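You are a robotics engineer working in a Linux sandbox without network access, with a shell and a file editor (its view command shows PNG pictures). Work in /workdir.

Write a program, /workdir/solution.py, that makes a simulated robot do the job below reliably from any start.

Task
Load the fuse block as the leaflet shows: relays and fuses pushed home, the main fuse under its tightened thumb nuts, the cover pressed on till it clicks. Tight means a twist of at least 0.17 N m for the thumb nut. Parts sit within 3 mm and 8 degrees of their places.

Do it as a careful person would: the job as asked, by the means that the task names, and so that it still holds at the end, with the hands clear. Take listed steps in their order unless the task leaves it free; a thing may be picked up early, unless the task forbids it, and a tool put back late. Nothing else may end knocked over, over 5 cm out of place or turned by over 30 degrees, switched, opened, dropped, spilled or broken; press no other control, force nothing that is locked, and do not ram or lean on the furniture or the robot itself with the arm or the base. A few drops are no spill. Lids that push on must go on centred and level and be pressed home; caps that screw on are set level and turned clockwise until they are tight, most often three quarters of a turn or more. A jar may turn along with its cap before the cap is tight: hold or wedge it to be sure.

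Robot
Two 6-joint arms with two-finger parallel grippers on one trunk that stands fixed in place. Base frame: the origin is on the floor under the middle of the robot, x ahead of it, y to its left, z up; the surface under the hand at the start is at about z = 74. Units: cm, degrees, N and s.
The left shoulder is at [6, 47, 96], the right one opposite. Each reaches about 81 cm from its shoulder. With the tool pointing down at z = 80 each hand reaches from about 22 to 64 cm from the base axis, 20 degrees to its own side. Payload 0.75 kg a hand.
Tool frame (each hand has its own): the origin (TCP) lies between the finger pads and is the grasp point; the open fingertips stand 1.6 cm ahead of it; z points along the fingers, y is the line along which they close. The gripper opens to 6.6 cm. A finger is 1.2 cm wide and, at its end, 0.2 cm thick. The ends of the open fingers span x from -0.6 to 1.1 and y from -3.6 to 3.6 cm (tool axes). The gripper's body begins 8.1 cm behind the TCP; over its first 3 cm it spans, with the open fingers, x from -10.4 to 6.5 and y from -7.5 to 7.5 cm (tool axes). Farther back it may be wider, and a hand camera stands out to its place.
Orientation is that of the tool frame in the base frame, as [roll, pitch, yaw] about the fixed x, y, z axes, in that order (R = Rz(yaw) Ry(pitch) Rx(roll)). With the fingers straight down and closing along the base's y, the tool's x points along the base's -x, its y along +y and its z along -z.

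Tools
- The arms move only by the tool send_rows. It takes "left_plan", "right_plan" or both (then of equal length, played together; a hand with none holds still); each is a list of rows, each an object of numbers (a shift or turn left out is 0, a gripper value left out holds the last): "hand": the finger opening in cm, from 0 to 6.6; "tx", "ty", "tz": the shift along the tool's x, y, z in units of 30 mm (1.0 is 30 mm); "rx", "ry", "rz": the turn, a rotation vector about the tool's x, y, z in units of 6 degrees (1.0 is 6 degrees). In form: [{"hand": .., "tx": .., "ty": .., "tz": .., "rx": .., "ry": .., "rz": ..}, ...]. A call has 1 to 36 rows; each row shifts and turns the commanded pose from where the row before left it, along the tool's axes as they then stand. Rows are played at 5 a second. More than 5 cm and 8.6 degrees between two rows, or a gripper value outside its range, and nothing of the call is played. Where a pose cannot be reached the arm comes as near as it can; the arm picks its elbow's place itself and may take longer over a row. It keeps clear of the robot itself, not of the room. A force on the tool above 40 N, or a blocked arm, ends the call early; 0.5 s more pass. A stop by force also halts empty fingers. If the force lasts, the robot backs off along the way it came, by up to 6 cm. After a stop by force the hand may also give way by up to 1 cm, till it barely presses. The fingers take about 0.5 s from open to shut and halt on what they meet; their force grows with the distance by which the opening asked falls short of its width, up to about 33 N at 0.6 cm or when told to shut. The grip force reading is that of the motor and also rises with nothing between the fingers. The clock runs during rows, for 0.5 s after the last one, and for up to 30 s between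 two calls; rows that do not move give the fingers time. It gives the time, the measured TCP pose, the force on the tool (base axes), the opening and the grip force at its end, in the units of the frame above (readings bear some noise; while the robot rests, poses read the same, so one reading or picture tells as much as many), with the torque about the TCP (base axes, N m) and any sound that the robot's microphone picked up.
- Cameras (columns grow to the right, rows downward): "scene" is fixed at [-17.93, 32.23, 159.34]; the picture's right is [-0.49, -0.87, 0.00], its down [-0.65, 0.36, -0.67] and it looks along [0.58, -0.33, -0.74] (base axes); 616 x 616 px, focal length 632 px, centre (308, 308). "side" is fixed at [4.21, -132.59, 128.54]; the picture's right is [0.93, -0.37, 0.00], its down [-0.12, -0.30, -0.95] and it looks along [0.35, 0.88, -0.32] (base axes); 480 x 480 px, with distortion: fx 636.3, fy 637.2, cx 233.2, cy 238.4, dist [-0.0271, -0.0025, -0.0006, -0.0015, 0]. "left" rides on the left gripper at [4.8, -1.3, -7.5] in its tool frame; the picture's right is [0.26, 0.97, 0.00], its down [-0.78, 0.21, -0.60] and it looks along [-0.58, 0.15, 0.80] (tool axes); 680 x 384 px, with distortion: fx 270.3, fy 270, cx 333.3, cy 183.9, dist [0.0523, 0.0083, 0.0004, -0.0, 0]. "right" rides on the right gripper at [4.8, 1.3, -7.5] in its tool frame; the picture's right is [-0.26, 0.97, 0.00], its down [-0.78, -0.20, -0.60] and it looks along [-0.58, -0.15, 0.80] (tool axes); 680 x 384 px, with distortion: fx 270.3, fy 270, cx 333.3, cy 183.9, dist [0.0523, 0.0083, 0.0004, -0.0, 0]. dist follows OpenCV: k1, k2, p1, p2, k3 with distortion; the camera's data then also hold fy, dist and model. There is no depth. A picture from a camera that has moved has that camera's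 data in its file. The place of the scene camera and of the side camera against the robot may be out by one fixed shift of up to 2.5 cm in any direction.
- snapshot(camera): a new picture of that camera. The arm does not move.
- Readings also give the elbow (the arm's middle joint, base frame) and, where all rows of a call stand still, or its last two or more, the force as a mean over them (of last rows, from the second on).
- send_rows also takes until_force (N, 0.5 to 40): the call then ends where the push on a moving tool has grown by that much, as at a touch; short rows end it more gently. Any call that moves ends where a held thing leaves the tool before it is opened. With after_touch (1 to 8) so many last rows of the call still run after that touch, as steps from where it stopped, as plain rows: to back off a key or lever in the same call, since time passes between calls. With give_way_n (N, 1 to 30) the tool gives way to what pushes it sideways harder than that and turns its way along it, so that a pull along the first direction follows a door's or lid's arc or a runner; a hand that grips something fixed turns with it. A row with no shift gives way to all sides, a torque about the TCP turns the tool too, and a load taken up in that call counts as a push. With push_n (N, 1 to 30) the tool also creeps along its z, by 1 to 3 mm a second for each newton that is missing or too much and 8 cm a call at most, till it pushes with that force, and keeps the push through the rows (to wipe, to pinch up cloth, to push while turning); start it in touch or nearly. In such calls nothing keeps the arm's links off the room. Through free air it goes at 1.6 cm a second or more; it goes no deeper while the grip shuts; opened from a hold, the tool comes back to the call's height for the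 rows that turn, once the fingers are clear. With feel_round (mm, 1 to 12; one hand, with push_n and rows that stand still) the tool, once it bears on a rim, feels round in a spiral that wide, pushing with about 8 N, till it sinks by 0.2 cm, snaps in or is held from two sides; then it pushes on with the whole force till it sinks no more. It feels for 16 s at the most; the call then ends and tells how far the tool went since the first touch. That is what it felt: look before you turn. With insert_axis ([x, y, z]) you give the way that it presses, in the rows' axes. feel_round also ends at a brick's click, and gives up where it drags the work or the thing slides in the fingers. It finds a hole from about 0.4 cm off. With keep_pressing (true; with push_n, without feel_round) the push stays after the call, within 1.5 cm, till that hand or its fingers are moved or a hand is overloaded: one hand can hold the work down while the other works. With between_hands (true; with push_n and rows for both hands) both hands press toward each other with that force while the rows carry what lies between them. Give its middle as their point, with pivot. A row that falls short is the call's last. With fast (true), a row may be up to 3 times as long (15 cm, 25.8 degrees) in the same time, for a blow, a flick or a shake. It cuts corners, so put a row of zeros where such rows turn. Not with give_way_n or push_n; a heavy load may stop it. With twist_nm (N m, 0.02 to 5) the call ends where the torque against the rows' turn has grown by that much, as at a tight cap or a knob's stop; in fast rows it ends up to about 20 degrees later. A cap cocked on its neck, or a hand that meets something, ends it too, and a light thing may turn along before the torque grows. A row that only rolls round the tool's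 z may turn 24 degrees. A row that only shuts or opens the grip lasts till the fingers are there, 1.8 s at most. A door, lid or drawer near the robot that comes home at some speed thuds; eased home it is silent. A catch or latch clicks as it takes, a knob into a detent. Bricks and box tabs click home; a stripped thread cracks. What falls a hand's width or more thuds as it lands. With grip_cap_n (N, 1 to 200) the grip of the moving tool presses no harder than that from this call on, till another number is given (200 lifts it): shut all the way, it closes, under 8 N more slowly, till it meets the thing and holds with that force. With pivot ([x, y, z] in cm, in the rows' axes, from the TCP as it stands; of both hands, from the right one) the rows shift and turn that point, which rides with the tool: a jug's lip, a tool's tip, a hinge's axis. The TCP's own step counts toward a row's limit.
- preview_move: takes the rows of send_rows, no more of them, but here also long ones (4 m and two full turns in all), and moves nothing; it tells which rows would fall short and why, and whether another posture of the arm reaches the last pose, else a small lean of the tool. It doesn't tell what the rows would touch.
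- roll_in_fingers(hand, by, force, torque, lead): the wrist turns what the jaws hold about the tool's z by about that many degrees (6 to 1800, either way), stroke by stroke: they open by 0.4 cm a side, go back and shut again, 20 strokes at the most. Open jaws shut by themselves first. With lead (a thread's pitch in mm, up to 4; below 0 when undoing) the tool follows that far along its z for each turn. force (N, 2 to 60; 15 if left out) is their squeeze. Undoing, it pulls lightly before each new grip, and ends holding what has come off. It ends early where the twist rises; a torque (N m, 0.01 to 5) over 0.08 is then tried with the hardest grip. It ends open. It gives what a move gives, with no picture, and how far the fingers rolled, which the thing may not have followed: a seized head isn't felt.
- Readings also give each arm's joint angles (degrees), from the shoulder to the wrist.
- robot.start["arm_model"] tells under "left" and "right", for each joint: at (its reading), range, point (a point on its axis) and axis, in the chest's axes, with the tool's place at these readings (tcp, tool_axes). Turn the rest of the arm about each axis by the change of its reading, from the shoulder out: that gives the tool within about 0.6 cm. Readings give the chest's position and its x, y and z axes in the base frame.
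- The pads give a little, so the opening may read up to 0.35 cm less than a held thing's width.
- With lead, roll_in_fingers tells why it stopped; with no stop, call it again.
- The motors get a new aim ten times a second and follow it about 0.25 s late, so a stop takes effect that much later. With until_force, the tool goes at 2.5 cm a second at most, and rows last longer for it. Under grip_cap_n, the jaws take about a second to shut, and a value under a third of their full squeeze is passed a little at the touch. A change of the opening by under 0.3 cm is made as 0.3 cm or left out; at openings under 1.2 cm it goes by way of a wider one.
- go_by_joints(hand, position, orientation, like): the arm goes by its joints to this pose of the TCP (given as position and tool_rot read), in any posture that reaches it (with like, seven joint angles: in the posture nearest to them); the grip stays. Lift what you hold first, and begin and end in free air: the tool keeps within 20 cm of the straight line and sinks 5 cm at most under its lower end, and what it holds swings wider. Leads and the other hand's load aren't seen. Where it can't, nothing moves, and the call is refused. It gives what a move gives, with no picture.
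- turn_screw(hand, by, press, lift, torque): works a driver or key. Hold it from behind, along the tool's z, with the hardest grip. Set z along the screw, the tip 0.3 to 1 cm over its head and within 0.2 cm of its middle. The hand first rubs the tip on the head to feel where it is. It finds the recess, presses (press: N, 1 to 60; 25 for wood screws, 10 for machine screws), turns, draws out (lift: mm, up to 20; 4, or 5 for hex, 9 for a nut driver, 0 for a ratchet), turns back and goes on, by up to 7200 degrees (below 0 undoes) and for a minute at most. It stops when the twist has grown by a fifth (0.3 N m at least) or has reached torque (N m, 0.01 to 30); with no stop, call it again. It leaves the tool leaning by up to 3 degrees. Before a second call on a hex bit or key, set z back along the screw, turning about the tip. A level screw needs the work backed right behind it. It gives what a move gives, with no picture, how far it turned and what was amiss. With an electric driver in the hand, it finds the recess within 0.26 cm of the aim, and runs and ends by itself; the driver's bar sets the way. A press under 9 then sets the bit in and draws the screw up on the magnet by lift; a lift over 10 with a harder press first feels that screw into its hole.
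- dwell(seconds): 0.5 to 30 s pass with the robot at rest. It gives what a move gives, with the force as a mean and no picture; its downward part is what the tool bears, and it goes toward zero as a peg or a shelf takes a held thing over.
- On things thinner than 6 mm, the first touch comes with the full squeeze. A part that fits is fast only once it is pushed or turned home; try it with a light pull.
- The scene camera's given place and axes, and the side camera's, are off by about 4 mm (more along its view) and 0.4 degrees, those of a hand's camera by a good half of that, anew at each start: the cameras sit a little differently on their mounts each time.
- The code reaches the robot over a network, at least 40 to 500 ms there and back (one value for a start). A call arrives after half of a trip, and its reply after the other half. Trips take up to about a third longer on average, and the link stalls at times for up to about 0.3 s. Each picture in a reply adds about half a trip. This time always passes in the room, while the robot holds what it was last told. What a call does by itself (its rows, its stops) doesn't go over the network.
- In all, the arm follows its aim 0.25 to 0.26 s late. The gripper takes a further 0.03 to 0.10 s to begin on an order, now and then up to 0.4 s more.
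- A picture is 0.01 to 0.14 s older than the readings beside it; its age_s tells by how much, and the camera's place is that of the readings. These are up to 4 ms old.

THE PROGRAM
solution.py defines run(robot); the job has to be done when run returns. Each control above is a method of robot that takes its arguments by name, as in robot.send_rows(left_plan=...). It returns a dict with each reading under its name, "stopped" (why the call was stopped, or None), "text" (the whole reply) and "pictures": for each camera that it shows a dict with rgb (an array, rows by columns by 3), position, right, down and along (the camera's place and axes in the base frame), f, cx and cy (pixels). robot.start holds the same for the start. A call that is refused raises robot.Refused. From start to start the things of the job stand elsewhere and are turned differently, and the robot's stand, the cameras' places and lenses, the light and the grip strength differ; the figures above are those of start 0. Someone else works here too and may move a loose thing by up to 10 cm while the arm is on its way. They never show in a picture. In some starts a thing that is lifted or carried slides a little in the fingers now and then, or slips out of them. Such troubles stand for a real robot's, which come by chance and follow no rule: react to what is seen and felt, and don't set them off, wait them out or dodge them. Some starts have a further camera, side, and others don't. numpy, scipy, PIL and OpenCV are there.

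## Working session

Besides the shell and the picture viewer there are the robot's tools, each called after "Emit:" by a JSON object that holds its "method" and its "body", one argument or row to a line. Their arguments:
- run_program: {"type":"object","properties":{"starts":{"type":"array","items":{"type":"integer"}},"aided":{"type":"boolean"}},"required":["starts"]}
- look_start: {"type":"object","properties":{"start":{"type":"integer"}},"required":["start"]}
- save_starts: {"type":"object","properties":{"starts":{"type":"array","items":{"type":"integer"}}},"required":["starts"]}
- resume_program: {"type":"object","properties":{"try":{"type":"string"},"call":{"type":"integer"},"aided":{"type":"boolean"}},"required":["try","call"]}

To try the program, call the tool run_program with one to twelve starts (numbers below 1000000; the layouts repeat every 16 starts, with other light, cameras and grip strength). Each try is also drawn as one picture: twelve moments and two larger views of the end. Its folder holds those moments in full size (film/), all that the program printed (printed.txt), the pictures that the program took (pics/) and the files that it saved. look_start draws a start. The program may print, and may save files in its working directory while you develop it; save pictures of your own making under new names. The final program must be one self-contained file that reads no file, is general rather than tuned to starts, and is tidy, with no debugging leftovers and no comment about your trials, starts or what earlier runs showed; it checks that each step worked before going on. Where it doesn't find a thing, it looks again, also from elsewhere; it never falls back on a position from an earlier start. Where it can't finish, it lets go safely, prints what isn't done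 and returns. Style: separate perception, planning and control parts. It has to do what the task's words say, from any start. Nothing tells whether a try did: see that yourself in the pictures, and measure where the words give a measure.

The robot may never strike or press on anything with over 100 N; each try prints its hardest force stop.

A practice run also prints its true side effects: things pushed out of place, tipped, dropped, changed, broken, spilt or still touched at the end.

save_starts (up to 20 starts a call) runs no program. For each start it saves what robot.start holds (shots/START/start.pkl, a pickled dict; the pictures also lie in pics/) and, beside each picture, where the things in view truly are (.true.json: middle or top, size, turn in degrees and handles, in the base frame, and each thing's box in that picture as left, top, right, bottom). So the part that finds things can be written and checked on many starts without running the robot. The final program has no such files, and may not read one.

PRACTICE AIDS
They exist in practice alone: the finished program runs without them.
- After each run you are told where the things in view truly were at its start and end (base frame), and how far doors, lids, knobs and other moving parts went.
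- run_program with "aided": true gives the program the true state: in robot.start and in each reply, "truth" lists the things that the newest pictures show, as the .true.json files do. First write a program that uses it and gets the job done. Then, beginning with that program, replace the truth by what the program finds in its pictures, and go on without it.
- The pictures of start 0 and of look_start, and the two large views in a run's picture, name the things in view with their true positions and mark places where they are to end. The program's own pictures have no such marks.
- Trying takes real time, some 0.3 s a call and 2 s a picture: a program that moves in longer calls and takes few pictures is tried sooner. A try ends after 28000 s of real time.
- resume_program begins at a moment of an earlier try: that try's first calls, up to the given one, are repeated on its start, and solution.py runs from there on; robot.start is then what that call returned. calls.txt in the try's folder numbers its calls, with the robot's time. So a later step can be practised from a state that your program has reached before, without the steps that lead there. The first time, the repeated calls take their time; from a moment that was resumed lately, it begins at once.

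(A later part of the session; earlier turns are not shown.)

View /tmp/a.png

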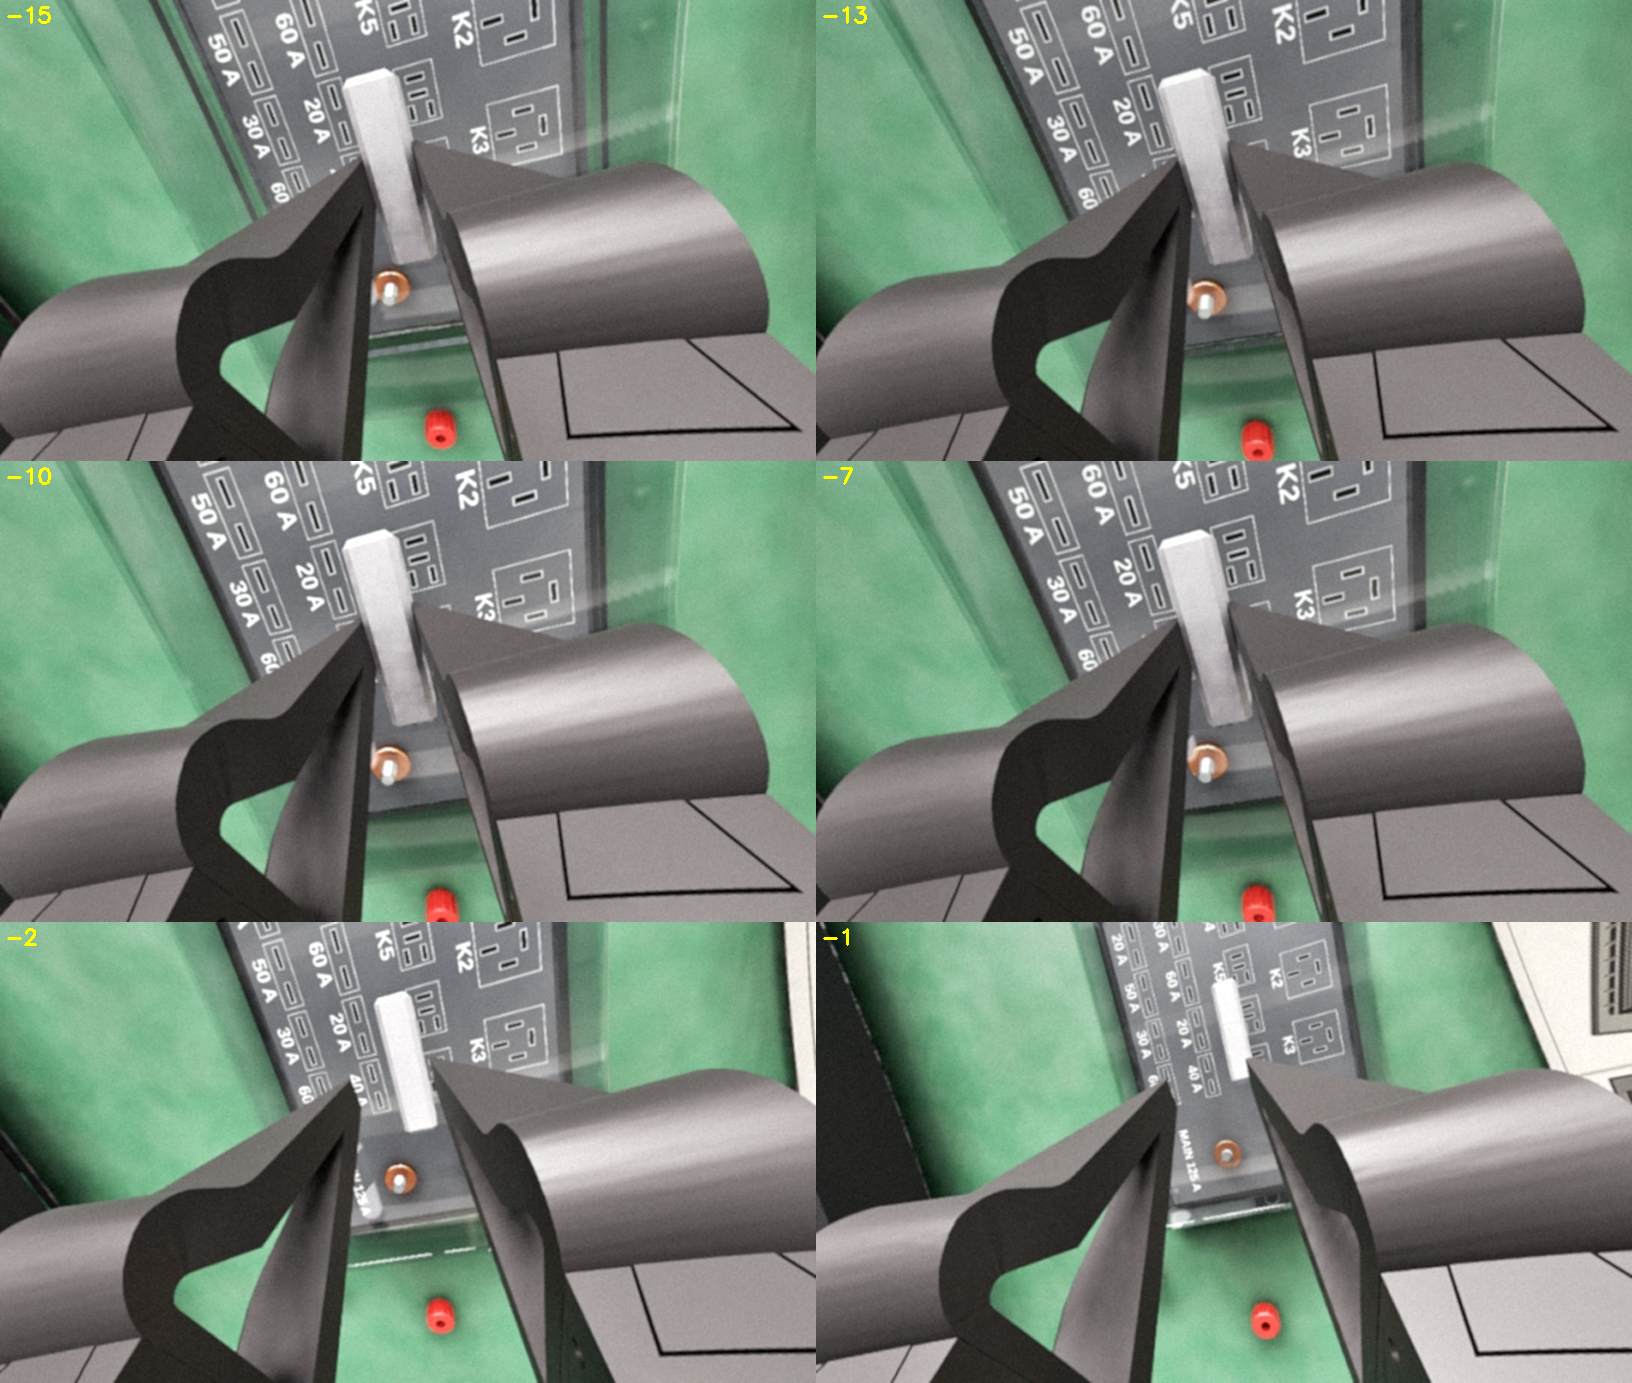

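```bash
cd /workdir && wc -l src/*.py exp/*.py dev/*.py && cat src/a_geometry.py src/b_shot.py
```

```text
   116 src/a_geometry.py
   318 src/b_shot.py
   174 src/c_kit.py
   162 src/d_things.py
    76 src/e_plan.py
   184 src/f_arm.py
   277 src/g_job.py
    29 exp/a1.py
    17 exp/c1.py
    97 exp/f1.py
    45 exp/f2.py
    24 exp/g1.py
    17 exp/h1.py
    13 exp/h2.py
    20 exp/h3.py
    25 exp/n0.py
    18 exp/n1.py
    25 exp/n2.py
    28 exp/n3.py
    28 exp/n4.py
    14 exp/r1.py
    15 exp/s1.py
    41 exp/trace.py
    25 dev/an.py
    17 dev/an1.py
    21 dev/an2.py
    67 dev/ba.py
    20 dev/base.py
    64 dev/blk.py
     8 dev/crop.py
    64 dev/dims.py
    11 dev/dims2.py
    64 dev/fing.py
    36 dev/fing2.py
    82 dev/font.py
    19 dev/fric.py
    56 dev/kf.py
    30 dev/kin.py
    20 dev/mosaic.py
    10 dev/mv.py
     7 dev/ov.py
    16 dev/reach.py
    19 dev/rows.py
     4 dev/says.py
    14 dev/sd.py
    26 dev/shape.py
    15 dev/t1.py
    15 dev/t2.py
    50 dev/tex.py
    49 dev/tops.py
    13 dev/v1.py
     5 dev/v2.py
    10 dev/views.py
    27 dev/viz.py
  2647 total
"""Loads the fuse block: relays, fuses, the main fuse under its thumb nuts, then the cover."""

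from dataclasses import dataclass

import cv2
import numpy as np
from scipy.spatial.transform import Rotation

# ======================================================================================
# Geometry: poses are 4 x 4 matrices, lengths are in cm, angles in degrees
# ======================================================================================


def frame(rot=None, pos=None):
    pose = np.eye(4)
    if rot is not None:
        pose[:3, :3] = rot
    if pos is not None:
        pose[:3, 3] = pos
    return pose


def shift(x=0.0, y=0.0, z=0.0):
    return frame(pos=(x, y, z))


def turn(axis, degrees):
    return frame(Rotation.from_euler(axis, degrees, degrees=True).as_matrix())


def level(x, y, yaw, z):
    return shift(x, y, z) @ turn("z", yaw)


def down(yaw=0.0, lean=0.0):
    """The tool pointing down, turned by `yaw` and leaning about the line along which it closes."""
    return turn("z", yaw) @ turn("y", lean) @ frame(np.diag([-1.0, 1.0, -1.0]))


def inv(pose):
    rot = pose[:3, :3].T
    return frame(rot, -rot @ pose[:3, 3])


def carry(pose, points):
    return np.asarray(points, float) @ pose[:3, :3].T + pose[:3, 3]


def from_step(step):
    """The pose made of a shift and a rotation vector."""
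    return frame(Rotation.from_rotvec(step[3:], degrees=True).as_matrix(), step[:3])


def to_step(pose):
    return np.r_[pose[:3, 3], Rotation.from_matrix(pose[:3, :3]).as_rotvec(degrees=True)]


def nudged(pose, step):
    """The pose shifted, and turned about its own origin, along the room's axes."""
    return frame(from_step(step)[:3, :3] @ pose[:3, :3], pose[:3, 3] + step[:3])


def between(start, end):
    """The step that nudges `start` to `end`."""
    return to_step(frame(end[:3, :3] @ start[:3, :3].T, end[:3, 3] - start[:3, 3]))


def heading(pose):
    return np.degrees(np.arctan2(pose[1, 0] - pose[0, 1], pose[0, 0] + pose[1, 1]))


def wrap(angle, period=360.0):
    return (angle + period / 2) % period - period / 2


def norm(vector):
    return float(np.linalg.norm(vector))


def ring(radius, *heights):
    angles = np.linspace(0, 2 * np.pi, 24, endpoint=False)
    return np.array([(radius * np.cos(a), radius * np.sin(a), z) for z in heights for a in angles])


def cuboid(half_x, half_y, *heights):
    return np.array([(a * half_x, b * half_y, z) for z in heights for a, b in ((1, 1), (1, -1), (-1, -1), (-1, 1))])


def along(corners, count):
    """Evenly spaced points round a closed line, and the same points moved on a little."""
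    closed = np.vstack([corners, corners[0]])
    run = np.r_[0.0, np.linalg.norm(np.diff(closed, axis=0), axis=1).cumsum()]
    at = (np.arange(count) + [[0.5], [0.51]]) / count * run[-1]
    return np.stack([np.interp(at, run, column) for column in closed.T], -1)


def lattice(*counts):
    """Whole-numbered points from -count to count along each axis."""
    return np.stack(np.meshgrid(*[np.arange(-c, c + 1) for c in counts]), -1).reshape(-1, len(counts))


def robust_fit(misses, count):
    """Fits `count` unknowns, each expected within 0 +- 1, so that pairs of scaled misses vanish.

    Gives the solution, its covariance and the size of each pair that is left.
    """
    x, weights = np.zeros(count), 1.0
    for tolerance in (30.0, 15.0, 8.0, 4.0, 2.5, 2.5, 2.5):
        now = misses(x)
        slope = np.stack([(misses(x + d) - now) / 1e-4 for d in np.eye(count) * 1e-4], -1)
        now, slope = (now.T * weights).T.ravel(), (slope.T * weights).T.reshape(-1, count)
        spread = np.linalg.inv(slope.T @ slope + np.eye(count))
        x = x - spread @ (slope.T @ now + x)
        left = np.linalg.norm(misses(x), axis=1)
        weights = 1 / (1 + (left / tolerance) ** 2)
    return x, spread, left
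# ======================================================================================
# Perception: pictures, and the faces that are looked for in them
# ======================================================================================

# Mixes of red, green and blue that bring out one colour.
RED, PURPLE, PALE, BRIGHT = np.array([(1, -1, 0), (0, -1, 1), (1, -2, 1), (0.5, 0, 0.5)], np.float32)


class Shot:
    """A picture from a hand's camera, which sits at `mount` on a tool whose pose reads `read`."""

    def __init__(self, picture, side, read, mount):
        self.rgb = np.array(picture["rgb"], np.float32)
        self.grey = cv2.cvtColor(self.rgb, cv2.COLOR_RGB2GRAY)
        self.focal = np.array([picture["f"], picture.get("fy", picture["f"])], float)
        self.centre = np.array([picture["cx"], picture["cy"]], float)
        self.dist = np.array(picture.get("dist", np.zeros(5)), float)
        self.side, self.read, self.mount = side, read, mount
        self.clear = np.pad(np.ones(np.subtract(self.grey.shape, 4), np.float32), 2)

    def hide(self, points):
        """Leaves out what lies behind a convex body, given by points in the camera's frame."""
        cv2.fillConvexPoly(self.clear, cv2.convexHull(np.round(self.pixels(points)).astype(np.int32)), 0.0)

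    def pixels(self, points):
        """Where points given in the camera's frame appear."""
        depth = np.maximum(points[..., 2], 1e-3)
        x, y = np.clip(points[..., 0] / depth, -3, 3), np.clip(points[..., 1] / depth, -3, 3)
        k1, k2, p1, p2, k3 = self.dist
        r2 = x * x + y * y
        gain = 1 + r2 * (k1 + r2 * (k2 + r2 * k3))
        u = x * gain + 2 * p1 * x * y + p2 * (r2 + 2 * x * x)
        v = y * gain + p1 * (r2 + 2 * y * y) + 2 * p2 * x * y
        return np.stack([u, v], -1) * self.focal + self.centre

    def shows(self, pixels):
        return sample(self.clear, pixels) > 0.5

    def grain(self, points):
        """The length that a pixel covers at points given in the camera's frame."""
        return np.linalg.norm(points, axis=-1) / self.focal[0]

    def from_above(self, image, seen, middle, res):
        """The face whose pose in the camera is `seen`, as if seen from above, and where it is in view."""
        x, y = np.meshgrid(*[(m - np.arange(2 * m + 1)) * res for m in middle], indexing="ij")
        where = self.pixels(carry(seen, np.stack([x, y, np.zeros_like(x)], -1)))
        return sample(image, where), self.shows(where)

    def normals(self, line):
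        """The pixels of a line's points (see `along`) and the directions to its left in the picture."""
        here, ahead = self.pixels(line)
        across = (ahead - here)[..., ::-1] * (1, -1)
        return here, across / (np.linalg.norm(across, axis=-1, keepdims=True) + 1e-9)


def sample(image, pixels):
    where = np.array(pixels, np.float32, ndmin=3)
    values = cv2.remap(image, where[..., 0], where[..., 1], cv2.INTER_LINEAR, borderMode=cv2.BORDER_REPLICATE)
    return values.reshape(np.shape(pixels)[:-1] + image.shape[2:])


def blurred(image, sigma):
    return cv2.GaussianBlur(image, (0, 0), sigma)


def tints(rgb):
    """Two hues and a little of the brightness; light and colour cast merely shift them."""
    red, green, blue = np.moveaxis(np.log(rgb + 25.0), -1, 0)
    return np.dstack([red - green, blue - green, 0.1 * (red + green + blue)]).astype(np.float32)


def strokes(grey, res):
    """Fine print at an even contrast."""
    fine = blurred(grey, 0.08 / res) - blurred(grey, 0.3 / res)
    return fine / np.sqrt(blurred(fine * fine, 0.6 / res) + (0.3 * fine.std()) ** 2 + 1e-9)


def greenness(rgb):
    return np.clip(rgb @ PALE / -2, 0, 40)


def peak(scores):
    """The highest score and its place, between cells."""
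    _, best, _, (col, row) = cv2.minMaxLoc(scores)
    if not (0 < row < scores.shape[0] - 1 and 0 < col < scores.shape[1] - 1):
        return -1.0, np.array([row, col], float)
    near = scores[row - 1:row + 2, col - 1:col + 2].astype(float)
    slope = np.array([near[2, 1] - near[0, 1], near[1, 2] - near[1, 0]]) / 2
    cross = (near[2, 2] - near[2, 0] - near[0, 2] + near[0, 0]) / 4
    bend = np.array([[near[2, 1] + near[0, 1] - 2 * best, cross], [cross, near[1, 2] + near[1, 0] - 2 * best]])
    return best, np.array([row, col]) + np.clip(-np.linalg.pinv(bend) @ slope, -1, 1)


# Centre lines of the printed letters, in hundredths of the type size.
STROKES = {
    "0": "28,64 16,61 11,48 11,20 17,8 28,4 38,8 44,20 44,48 39,61 28,64",
    "1": "11,54 30,62 30,5 / 11,5 46,5",
    "2": "11,55 18,62 29,65 41,61 44,48 39,38 18,20 9,7 46,6",
    "3": "11,55 18,62 28,65 40,61 45,52 36,37 25,35 38,33 46,20 41,7 29,4 16,7 10,14",
    "4": "40,5 40,62 33,62 6,20 49,19",
    "5": "43,63 13,63 12,36 31,40 42,36 47,21 41,9 30,4 17,7 11,13",
    "6": "43,59 33,65 20,62 12,50 10,30 16,10 29,4 42,8 46,22 42,36 29,38 15,33",
    "7": "9,63 45,62 31,37 23,20 20,6",
    "A": "11,5 32,63 40,63 61,5 / 20,23 52,23",
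    "D": "14,6 14,63 36,63 53,56 61,35 54,14 38,6 14,6",
    "I": "14,6 14,63",
    "K": "14,5 14,63 / 58,64 14,22 / 33,37 61,4",
    "M": "13,6 13,63 20,63 41,6 63,63 70,63 70,6",
    "N": "13,6 13,63 18,63 54,6 59,6 59,63",
    "P": "14,6 14,63 40,63 52,58 56,47 52,35 40,30 14,30",
    "U": "13,63 13,25 19,10 36,5 53,10 59,25 59,63",
    "V": "10,63 31,6 36,6 57,63",
}
ADVANCE = {" ": 27.8, "I": 27.8, "M": 83.3, "P": 66.7, "V": 66.7, **dict.fromkeys("ADKNU", 72.2)}


class Drawing:
    """A level face as seen from above, x up and y to the left; `marks` are its telling patches."""

    FINE = 4

    def __init__(self, half, res, ground):
        self.res = res
        self.middle = np.round(np.array(half) / res).astype(int)
        self.canvas = np.full((*((2 * self.middle + 1) * self.FINE), np.size(ground)), ground, np.float32)
        self.marks = []
        self._blurred = {}

    def __len__(self):
        return len(self.marks)

    def _corners(self, points):
        cells = (self.middle - np.array(points)[:, :2] / self.res + 0.5) * self.FINE - 0.5
        return np.round(cells[:, ::-1] * 16).astype(np.int32)

    def blot(self, points, shade):
        cv2.fillConvexPoly(self.canvas, cv2.convexHull(self._corners(points)), shade, cv2.LINE_8, 4)

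    def box(self, x, y, half_x, half_y, shade):
        trim = 0.5 * self.res / self.FINE
        self.blot(cuboid(half_x - trim, half_y - trim, 0) + (x, y, 0), shade)

    def text(self, words, x, y, size, shade=1.0):
        """Writes words centred on (x, y); gives each letter's middle and half size."""
        widths = [ADVANCE.get(c, 55.6) - 5.5 * (words[i:i + 2] == " A") for i, c in enumerate(words)]
        unit, letters = size / 100, []
        left = y + sum(widths) * unit / 2
        thick = max(1, round(13.0 * unit / self.res * self.FINE))
        for letter, width in zip(words, widths):
            if letter != " ":
                for stroke in STROKES[letter].split("/"):
                    line = np.array([p.split(",") for p in stroke.split()], float)
                    points = np.c_[x + (line[:, 1] - 34.4) * unit, left - line[:, 0] * unit]
                    cv2.polylines(self.canvas, [self._corners(points)], False, shade, thick, cv2.LINE_8, 4)
                letters.append((x, left - width * unit / 2, 0.45 * size, max(width, 50) * unit / 2 + 0.04))
            left -= width * unit
        return letters

    def picture(self, blur=0.0):
        key = round(max(blur / self.res, 0.5) * 2) / 2
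        if key not in self._blurred:
            small = cv2.resize(self.canvas, None, fx=1 / self.FINE, fy=1 / self.FINE, interpolation=cv2.INTER_AREA)
            self._blurred[key] = blurred(small, key)
        return self._blurred[key]

    def search(self, shot, guesses, reach):
        """Where the whole drawing fits best within `reach` of each guess: (score, pose in the camera), best first."""
        res, pad, found = self.res, int(reach / self.res) + 1, []
        coloured = self.canvas.shape[2] == 3
        image, prepare = (shot.rgb, tints) if coloured else (shot.grey, lambda grey: strokes(grey, res))
        image = blurred(image, max(0.5, 0.4 * res / shot.grain(guesses[0][:3, 3])))
        pattern = prepare(self.picture())
        for guess in guesses:
            view, valid = shot.from_above(image, guess, self.middle + pad, res)
            if valid.any():
                view = prepare(view)
                view[~valid] = np.median(view[valid], axis=0)
                view[::2] += 0.06  # a ripple, so that faint likenesses score low
                score, place = peak(cv2.matchTemplate(view, pattern, cv2.TM_CCOEFF_NORMED))
                found.append((score, guess @ shift(*(pad - place) * res)))
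        return sorted(found, key=lambda entry: -entry[0])

    def clues(self, shot, seen, reach):
        """Finds the marks within `reach` of where `seen` puts them: (point, pixel, weight matrix) each."""
        res, pad, found = self.res, int(np.ceil(reach / self.res)) + 1, []
        for x, y, half_x, half_y in self.marks:
            cell, size = np.round(np.array([(x, y), (half_x, half_y)]) / res).astype(int)
            point = np.r_[cell * res, 0.0]
            centre, (r0, c0), (r1, c1) = carry(seen, point), self.middle - cell - size, self.middle - cell + size + 1
            if centre[2] < 1.0 or not shot.shows(shot.pixels(centre)):
                continue
            window, valid = shot.from_above(shot.grey, seen @ shift(*point), size + pad, res)
            pattern = self.picture(0.9 * shot.grain(centre))[r0:r1, c0:c1]
            score, place = peak(cv2.matchTemplate(window, pattern, cv2.TM_CCOEFF_NORMED))
            row, col = np.round(place).astype(int)
            if score > (0.6 if reach > 0.2 else 0.68) and valid[row:row + 2 * size[0], col:col + 2 * size[1]].all():
                found.append((point, shot.pixels(carry(seen, point + np.r_[(pad - place) * res, 0.0])), np.eye(2)))
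        return found


class Outline:
    """The outline of a convex body that shows more of a mix of colours than what is round it."""

    COUNT, MARGIN, LEAST = 24, 1.5, 3.0

    def __init__(self, mix, corners):
        self.mix, self.corners = mix, corners

    def __len__(self):
        return 24

    @staticmethod
    def response(profiles):
        return profiles[:, :-4] - profiles[:, 4:]

    def clues(self, shot, seen, reach):
        """Finds the outline within `reach` of where `seen` puts it: (point, pixel, weight matrix) each."""
        far, found = self.MARGIN + reach / shot.grain(seen[:3, 3]), []
        steps = np.arange(-far, far, 0.25)
        hull = cv2.convexHull(shot.pixels(carry(seen, self.corners)).astype(np.float32), returnPoints=False)
        line = along(self.corners[hull.ravel()], self.COUNT)
        here, out = shot.normals(carry(seen, line))
        profiles = sample(blurred(shot.rgb @ self.mix, 0.8), here[:, None] + steps[:, None] * out[:, None])
        for point, pixel, way, response in zip(line[0], here, out, self.response(profiles)):
            best = response.argmax()
            pixel = pixel + steps[best + 2] * way
            if 0 < best < len(response) - 1 and response[best] > self.LEAST and shot.shows(pixel):
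                found.append((point, pixel, 0.4 * np.outer(way, way)))
        return found


class Hoop(Outline):
    """A thin strip round a convex outline, of which only a part is in view."""

    COUNT, MARGIN, LEAST = 120, 5.0, 15.0

    @staticmethod
    def response(profiles):
        wide = np.pad(profiles, ((0, 0), (20, 20)), "edge")
        middle, before, after = cv2.GaussianBlur(wide, (0, 1), 5.0)[:, 22:-22], wide[:, 2:-42], wide[:, 42:-2]
        return np.where(middle > np.maximum(before, after), 2 * middle - before - after, 0.0)


class Group:
    """Several faces that are looked for together."""

    def __init__(self, *faces):
        self.faces = faces

    def __len__(self):
        return sum(map(len, self.faces))

    def clues(self, shot, seen, reach):
        return [clue for face in self.faces for clue in face.clues(shot, seen, reach)]


class Reversible:
    """A face that lies across a piece, either way round."""

    def __init__(self, face):
        self.face = face

    def __len__(self):
        return len(self.face)

    def clues(self, shot, seen, reach):
        return max(([(carry(pose, point), *rest) for point, *rest in self.face.clues(shot, seen @ pose, reach)]
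                    for pose in (turn("z", 90), turn("z", -90))), key=len)


def gather(shot, seen, faces, reach):
    """Looks for (pose, face, play) entries of a thing at `seen`; gives the scaled misses as a function of its pose."""
    found = [(carry(pose, point), pixel, weight, play) for pose, face, play in faces
             for point, pixel, weight in face.clues(shot, seen @ pose, reach)]
    if not found:
        return None
    points, pixels, weights, play = map(np.array, zip(*found))
    weights /= np.hypot(0.3, (play + 0.1 * reach) / shot.grain(carry(seen, points)))[:, None, None]
    return lambda pose: np.einsum("nij,nj->ni", weights, shot.pixels(carry(pose, points)) - pixels)


def find_piece(shot, kind, start, slack):
    """The pose in the camera of a piece near `start`, free to shift and turn by about `slack`; None if not there."""
    seen = start
    for face, reach in kind.close_up:
        misses = gather(shot, seen, [(np.eye(4), face, 0.0)], reach)
        if misses is None:
            return None
        step, _, left = robust_fit(lambda x: misses(start @ from_step(x * slack)), 6)
        seen = start @ from_step(step * slack)
    #D trace('piece', name=kind.name, good=int((left < 2.5).sum()), of=len(face), step=step * slack)
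    return seen if (left < 2.5).sum() >= 0.4 * len(face) else None


# The corners of the finger on the tool's +y side, from its pad: at the tip and farther back.
FINGER = np.array([(0.795, 0.38, 1.6), (0.795, 0.0, 1.6), (-0.135, 0.0, 1.6),
                   (1.345, 1.43, -1.0), (1.345, 0.26, -1.0), (-1.065, 0.26, -1.0),
                   (2.2, 4.0, -5.0), (2.2, 0.66, -5.0), (-2.5, 0.66, -5.0)])


def fingers(gap):
    return [(FINGER + (0, gap / 2, 0)) * (1, side, 1) for side in (1, -1)]


def find_mount(shot, gap):
    """How well the fingertips stand out against the table, and where that puts the camera on its hand."""
    one, other = fingers(gap)
    lines = [pair for a, b in ((3, 0), (1, 2), (2, 5)) for pair in ((one[a], one[b]), (other[b], other[a]))]
    parts = np.linspace(0.1, 0.9, 12)[:, None] + [[[0.0]], [[0.01]]]
    outline, offset = np.hstack([a + (b - a) * parts for a, b in lines]), np.zeros(3)
    for step, width in ((0.12, 3.0), (0.04, 1.0), (0.012, 1.0)):
        trials, image = offset + lattice(6, 6, 6) * step, blurred(greenness(shot.rgb), width)
        here, left = shot.normals(carry(inv(shot.mount), outline[:, None] - trials[:, None]))
        rises = sample(image, here - width * left) - sample(image, here + width * left)
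        best = rises.mean(1).argmax()
        offset = trials[best]
    #D say('rises', rises[best].reshape(len(lines), -1).mean(1), offset)
    return rises[best].reshape(len(lines), -1).mean(1).min(), shift(*offset) @ shot.mount
```

```bash
cd /workdir && cat src/c_kit.py src/d_things.py
```

```text
# ======================================================================================
# Perception: what the pieces look like and where the leaflet puts them
# ======================================================================================

TABLE_Z, TRAY_Z, BLOCK_Z = 74.0, 75.78, 78.5
TABLE_GREEN = (95, 150, 115)


@dataclass(frozen=True)
class Shape:
    """A plug-in part's housing, with its hole in the tray and its outline and slots on the block."""

    half: tuple
    body: float
    blades: float
    type_size: float
    hole: tuple
    outline: tuple
    slots: tuple


LARGE = Shape((1.4, 1.4), 2.5, 1.1, 0.64, (1.22, 0.95), (1.5, 1.5),
              ((0.81, 0, 0.138, 0.412), (0, 0.84, 0.412, 0.138), (0, -0.84, 0.412, 0.138), (-0.83, 0, 0.412, 0.138)))
SMALL = Shape((0.78, 1.15), 2.6, 1.1, 0.46, (0.53, 1.07), (0.868, 1.25),
              ((0, 0.7, 0.412, 0.138), (0, 0, 0.412, 0.138), (0.45, -0.745, 0.138, 0.345), (-0.45, -0.745, 0.138, 0.345)))
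BLADE = Shape((0.45, 1.46), 2.2, 1.25, 0.868, (0.13, 1.3), (0.54, 1.555),
              ((0, 0.82, 0.138, 0.5), (0, -0.82, 0.138, 0.5)))


@dataclass(frozen=True, eq=False)
class Kind:
    """A sort of piece. Its frame lies in the middle of its top, with x across the grip."""

    name: str
    width: float     # across the grip
    depth: float     # how far the fingers reach down its sides
    height: float    # as it stands on the table
    period: float    # the turn after which it is the same; 0 if it is round
    passes: tuple    # (face, reach) to look for on the table, from rough to fine
    close_up: tuple  # the same for the piece in the fingers or on the block
    blots: tuple     # (corners, colour) as seen from afar
    shape: Shape = None


def lettering(lines, size, ink, middle=(0.01, 0.0), margin=0.08):
    """The passes that find a label which is upright from -x: as a whole, then letter by letter."""
    label, letters = (Drawing((1.5, 1.5), res, 0.8 - 0.5 * ink) for res in (0.03, 0.02))
    for row, words in enumerate(lines):
        x, y = np.add(middle, (0.696 * ((len(lines) - 1) / 2 - row), 0.04 * size - 0.005 * (len(lines) - 1)))
        label.text(words, x, y, size, ink)
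        letters.marks += letters.text(words, x, y, size, ink)
    reach = np.abs(letters.marks)
    label.marks = [(0.0, 0.0, *(reach[:, :2] + reach[:, 2:]).max(0) + (0.0, margin))]
    return (label, 0.6), (letters, 0.12), (letters, 0.05)


def plug_in(name, shape, colour, lines, ink):
    """A relay or a blade fuse."""
    passes = lettering(lines, shape.type_size, ink)
    return Kind(name, 2 * shape.half[0], shape.body - 0.9, shape.body + shape.blades, 360, passes, passes,
                ((cuboid(*shape.half, 0), colour),), shape)


def closing_in(*faces):
    return tuple((Group(*faces), reach) for reach in (0.5, 0.25, 0.12, 0.06))


def main_fuse():
    tabs, body = cuboid(0.95, 3.555, -1.26), cuboid(0.96, 1.21, -0.12)
    eyes = [ring(0.44, -1.26) + (0, y, 0) for y in (2.55, -2.55)]
    passes = closing_in(Outline(PALE, tabs), Outline(PURPLE, body), *[Outline(-PALE, eye) for eye in eyes])
    label = tuple((Reversible(face), reach) for face, reach in lettering(("125A",), 0.66, 1.0, (0.07, -0.07), -0.4))
    blots = ((tabs, (200, 200, 200)), (body, (135, 70, 185)), *[(eye, TABLE_GREEN) for eye in eyes])
    return Kind("main fuse", 1.9, 1.15, 1.4, 180, passes, label, blots)


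def thumb_nut():
    head, bore = np.vstack([ring(1.12, 0.0), ring(1.22, -0.12, -1.48)]), ring(0.408, 0.0)
    passes = closing_in(Outline(RED, head), Outline(-RED, bore))
    return Kind("thumb nut", 2.35, 1.05, 2.1, 0, passes, passes, ((head, (220, 60, 55)), (bore, (50, 20, 20))))


def clear_cover():
    """The cover is known by its handle and by the grey seal near its lower edge."""
    handle, seal = cuboid(0.71, 2.8, 0.0, -1.6), Hoop(PALE, cuboid(8.1, 11.2, -5.6))
    passes = closing_in(Outline(PALE, handle), Outline(BRIGHT, cuboid(0.68, 2.78, 0.0)), seal)
    return Kind("cover", 1.4, 1.35, 6.4, 180, passes, closing_in(seal), ((handle, (215, 215, 215)),))


WHITE = plug_in("white relay", LARGE, (235, 235, 235), ("12V", "70A"), 0.0)
BLACK = plug_in("black relay", LARGE, (55, 55, 58), ("12V", "40A"), 1.0)
BLUE = plug_in("blue relay", SMALL, (50, 100, 215), ("12V 20A",), 1.0)
BROWN = plug_in("brown relay", SMALL, (130, 80, 55), ("12V 30A",), 1.0)
AMPS = {amps: plug_in(f"{amps} A fuse", BLADE, colour, (str(amps),), ink) for amps, colour, ink in (
    (20, (220, 205, 70), 0.0), (30, (60, 160, 80), 1.0), (40, (230, 145, 55), 0.0),
    (50, (205, 50, 50), 1.0), (60, (50, 95, 205), 1.0))}
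MAIN_FUSE, NUT, COVER = main_fuse(), thumb_nut(), clear_cover()
BOX_HALF = (8.5, 11.5)  # of the block and of its cover


@dataclass(frozen=True)
class Place:
    """Where on the tray or the block a piece belongs: its top when home, and its way there once it has entered."""

    name: str
    kind: Kind
    x: float
    y: float
    z: float
    travel: float
    yaw: float = 0.0

    @property
    def top(self):
        return level(self.x, self.y, self.yaw, self.z)


def slot(name, kind, x, y):
    return Place(name, kind, x, y, kind.shape.body, kind.shape.blades)


HOLES = [slot(kind.name, kind, x, 11.0 - 5.5 * column)
         for x, row in ((5.45, (WHITE, BLACK, BLACK, BLUE, BLUE)),
                        (-0.35, (AMPS[50], AMPS[60], AMPS[60], BROWN, BROWN)),
                        (-5.15, (AMPS[20], AMPS[20], AMPS[30], AMPS[30], AMPS[40])))
         for column, kind in enumerate(row)]
RELAY_SOCKETS = ([slot(f"K{k + 1}", kind, 5.41, 8.31 - 4.61 * k) for k, kind in enumerate((BLACK, WHITE, BLACK))]
                 + [slot(f"K{k + 4}", kind, 1.0, 8.6 - 3.4 * k) for k, kind in enumerate((BLUE, BROWN, BROWN, BLUE))])
FUSE_SOCKETS = [slot(f"{amps} A", AMPS[amps], x, 8.6 - 3.4 * k)
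                for x, row in ((-2.8, (30, 60, 20, 40)), (-6.0, (20, 50, 30, 60))) for k, amps in enumerate(row)]
MAIN_SEAT = Place("MAIN", MAIN_FUSE, -0.17, -7.7, 2.0, 1.1, 90.0)
STUDS = [Place(name, NUT, x, -7.71, 2.77, 0.92, 150.0) for name, x in (("far stud", 2.37), ("near stud", -2.74))]
LEDGE = Place("block", COVER, 0.0, 0.0, 5.2, 1.2)


def block_print(res):
    face = Drawing((7.8, 10.6), res, 0.3)
    for socket in RELAY_SOCKETS + FUSE_SOCKETS:
        x, y, (half_x, half_y) = socket.x, socket.y, socket.kind.shape.outline
        face.box(x, y, half_x + 0.022, half_y + 0.022, 1.0)
        face.box(x, y, half_x - 0.022, half_y - 0.022, 0.3)
        for dx, dy, slot_x, slot_y in socket.kind.shape.slots:
            face.box(x + dx, y + dy, slot_x + 0.035, slot_y + 0.035, 1.0)
            face.box(x + dx, y + dy, slot_x - 0.04, slot_y - 0.04, 0.0)
            face.marks.append((x + dx, y + dy, slot_x + 0.2, slot_y + 0.2))
        face.marks += face.text(socket.name, x - half_x - 0.553, y + 0.015, 1.02)
    face.marks += face.text("PDU 12 V", 5.813, -7.712, 1.14) + face.text("MAIN 125 A", -5.792, -7.67, 0.92)
    return face


def hole_print(shape):
    face = Drawing((1.8, 1.8), 0.04, 0.9)
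    face.box(0.0, 0.0, *shape.hole, 0.0)
    face.marks = [(0.0, 0.0, shape.hole[0] + 0.35, shape.hole[1] + 0.35)]
    return face


def tray_sketch(filled):
    """The tray's colours, with a rim of table round it."""
    face = Drawing((9.5, 15.0), 0.25, TABLE_GREEN)
    face.box(0.42, 0.0, 7.5, 13.25, (210, 210, 210))
    for hole in HOLES:
        shape, colour = hole.kind.shape, hole.kind.blots[0][1]
        half = np.maximum(shape.half, 0.7) if hole in filled else shape.hole
        face.box(hole.x, hole.y, *half, colour if hole in filled else (30, 30, 30))
    return face


def piece_sketch(kind):
    """A piece's colours, with a rim of table round it."""
    face = Drawing(np.abs(kind.blots[0][0][:, :2]).max(0) + 0.8, 0.15, TABLE_GREEN)
    for corners, colour in kind.blots:
        face.blot(corners, colour)
    return face
# ======================================================================================
# Perception: where things stand
# ======================================================================================


class Belief:
    """A Gaussian estimate of the arms' reading errors and of where the things stand."""

    def __init__(self):
        self.mean, self.cov, self.spans = np.zeros(0), np.zeros((0, 0)), {}

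    def __getitem__(self, name):
        return self.mean[self.spans[name]]

    def reset(self, name, value, sigma):
        if name not in self.spans:
            self.spans[name] = len(self.mean) + np.arange(len(value))
            self.mean, self.cov = np.pad(self.mean, (0, len(value))), np.pad(self.cov, (0, len(value)))
        span = self.spans[name]
        self.mean[span], self.cov[span], self.cov[:, span] = value, 0.0, 0.0
        self.loosen(name, sigma)

    def loosen(self, name, sigma):
        self.cov[self.spans[name], self.spans[name]] += np.square(sigma)

    def fit(self, names, misses):
        """The named values that best explain the misses, what is left of these, and a way to adopt them."""
        span = np.concatenate([self.spans[name] for name in names])
        root = np.linalg.cholesky(self.cov[np.ix_(span, span)])
        step, spread, left = robust_fit(lambda x: misses(self.mean[span] + root @ x), len(span))

        def adopt():
            gain = self.cov[:, span] @ np.linalg.inv(root).T
            self.mean += gain @ step
            self.cov += gain @ (spread - np.eye(len(span))) @ gain.T

        return self.mean[span] + root @ step, left, adopt

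    def camera(self, shot):
        return nudged(shot.read, self[shot.side]) @ shot.mount


class Thing:
    """Something that stands level at a known height."""

    def __init__(self, belief, name, height):
        self.belief, self.name, self.height = belief, name, height

    @property
    def pose(self):
        return level(*self.belief[self.name], self.height)

    def seen(self, shot):
        """Its expected pose in a picture's camera."""
        return inv(self.belief.camera(shot)) @ self.pose

    def expect(self, pose):
        self.belief.reset(self.name, [*pose[:2, 3], heading(pose)], [1.5, 1.5, 4.0])

    def faces(self, reach):
        """What there is to see: (pose on the thing, face, how far it may be off)."""
        raise NotImplementedError

    def follow(self, shot, seen, reaches, enough):
        """Closes in on the faces from a guess, and adopts the result if enough clues agree."""
        def seen_with(values):
            return inv(nudged(shot.read, values[:6]) @ shot.mount) @ level(*values[6:], self.height)

        for reach in reaches:
            misses = gather(shot, seen, self.faces(reach), reach)
            if misses is None:
                return False
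            values, left, adopt = self.belief.fit((shot.side, self.name), lambda v: misses(seen_with(v)))
            seen = seen_with(values)
        #D trace('follow', name=self.name, n=len(left), good=int((left < 2.5).sum()), enough=enough, left=np.median(left), seen=seen)
        if (left < 2.5).sum() < enough:
            return False
        adopt()
        return True


class Block(Thing):
    def __init__(self, belief):
        super().__init__(belief, "block", BLOCK_Z)
        self.print, self.coarse = block_print(0.04), block_print(0.1)
        self.filled = []

    def faces(self, reach):
        return [(np.eye(4), self.print, 0.0)] + [(place.top, place.kind.close_up[0][0], 0.07) for place in self.filled]

    def track(self, shot):
        """Refines the estimate from a picture in which the block is about where it was expected."""
        return self.follow(shot, self.seen(shot), (0.4, 0.12), 9)

    def _candidates(self, shot, pose, reach, swing):
        seen = inv(self.belief.camera(shot)) @ pose
        guesses = [seen @ level(0, 0, yaw, lift) for yaw in range(-swing, swing + 1, 3) for lift in (-0.8, 0.0, 0.8)]
        return [guess for _, guess in self.coarse.search(shot, guesses, reach)[:4]]

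    def sight(self, shot):
        return self.track(shot) or self.regain(shot)

    def regain(self, shot):
        """Finds the block again after a long move."""
        guesses = self._candidates(shot, self.pose, 3.0, 6) + [self.seen(shot)]
        return any(self.follow(shot, guess, (0.5, 0.25, 0.12), 14) for guess in guesses)

    def find(self, shot, middle, reach):
        for guess in self._candidates(shot, shift(*middle, BLOCK_Z), reach, 15):
            self.expect(self.belief.camera(shot) @ guess)
            if self.follow(shot, guess, (0.5, 0.25, 0.12), 25):
                return True
        return False


class Tray(Thing):
    def __init__(self, belief):
        super().__init__(belief, "tray", TRAY_Z)
        self.filled = list(HOLES)
        self.holes = {shape: hole_print(shape) for shape in (LARGE, SMALL, BLADE)}

    def faces(self, reach):
        return [(hole.top, hole.kind.passes[0][0], 0.04) if hole in self.filled else
                (shift(hole.x, hole.y), self.holes[hole.kind.shape], 0.03) for hole in HOLES]

    def track(self, shot):
        return self.follow(shot, self.seen(shot), (0.4, 0.12), 2)

    def find(self, shot, middle, reach):
        camera = self.belief.camera(shot)
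        guesses = [inv(camera) @ level(*middle, yaw, TRAY_Z + 0.8) for yaw in range(-80, 81, 4)]
        for score, guess in tray_sketch(self.filled).search(shot, guesses, reach)[:3]:
            #D trace('guess', name=self.name, score=score, pose=camera @ guess)
            self.expect(camera @ guess)
            if self.follow(shot, self.seen(shot), (1.3, 0.5, 0.15), 4):
                return True
        return False


class Loose(Thing):
    """A piece that stands on the table."""

    def __init__(self, belief, kind):
        super().__init__(belief, kind.name, TABLE_Z + kind.height)
        self.kind, self.sketch = kind, piece_sketch(kind)

    def faces(self, reach):
        return [(np.eye(4), next(face for face, within in self.kind.passes if within <= reach), 0.0)]

    def track(self, shot):
        reaches = [reach for _, reach in self.kind.passes]
        return self.follow(shot, self.seen(shot), reaches, 0.5 * len(self.kind.passes[-1][0]))

    def find(self, shot, middle, reach):
        camera, period = self.belief.camera(shot), self.kind.period
        guesses = [inv(camera) @ level(*middle, yaw, self.height) for yaw in np.arange(-period / 2, period / 2 + 1, 10)]
        for score, guess in self.sketch.search(shot, guesses, reach)[:5]:
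            #D trace('guess', name=self.name, score=score, pose=camera @ guess)
            self.expect(camera @ guess)
            if score > 0.68 and self.track(shot):
                return True
        return False
```

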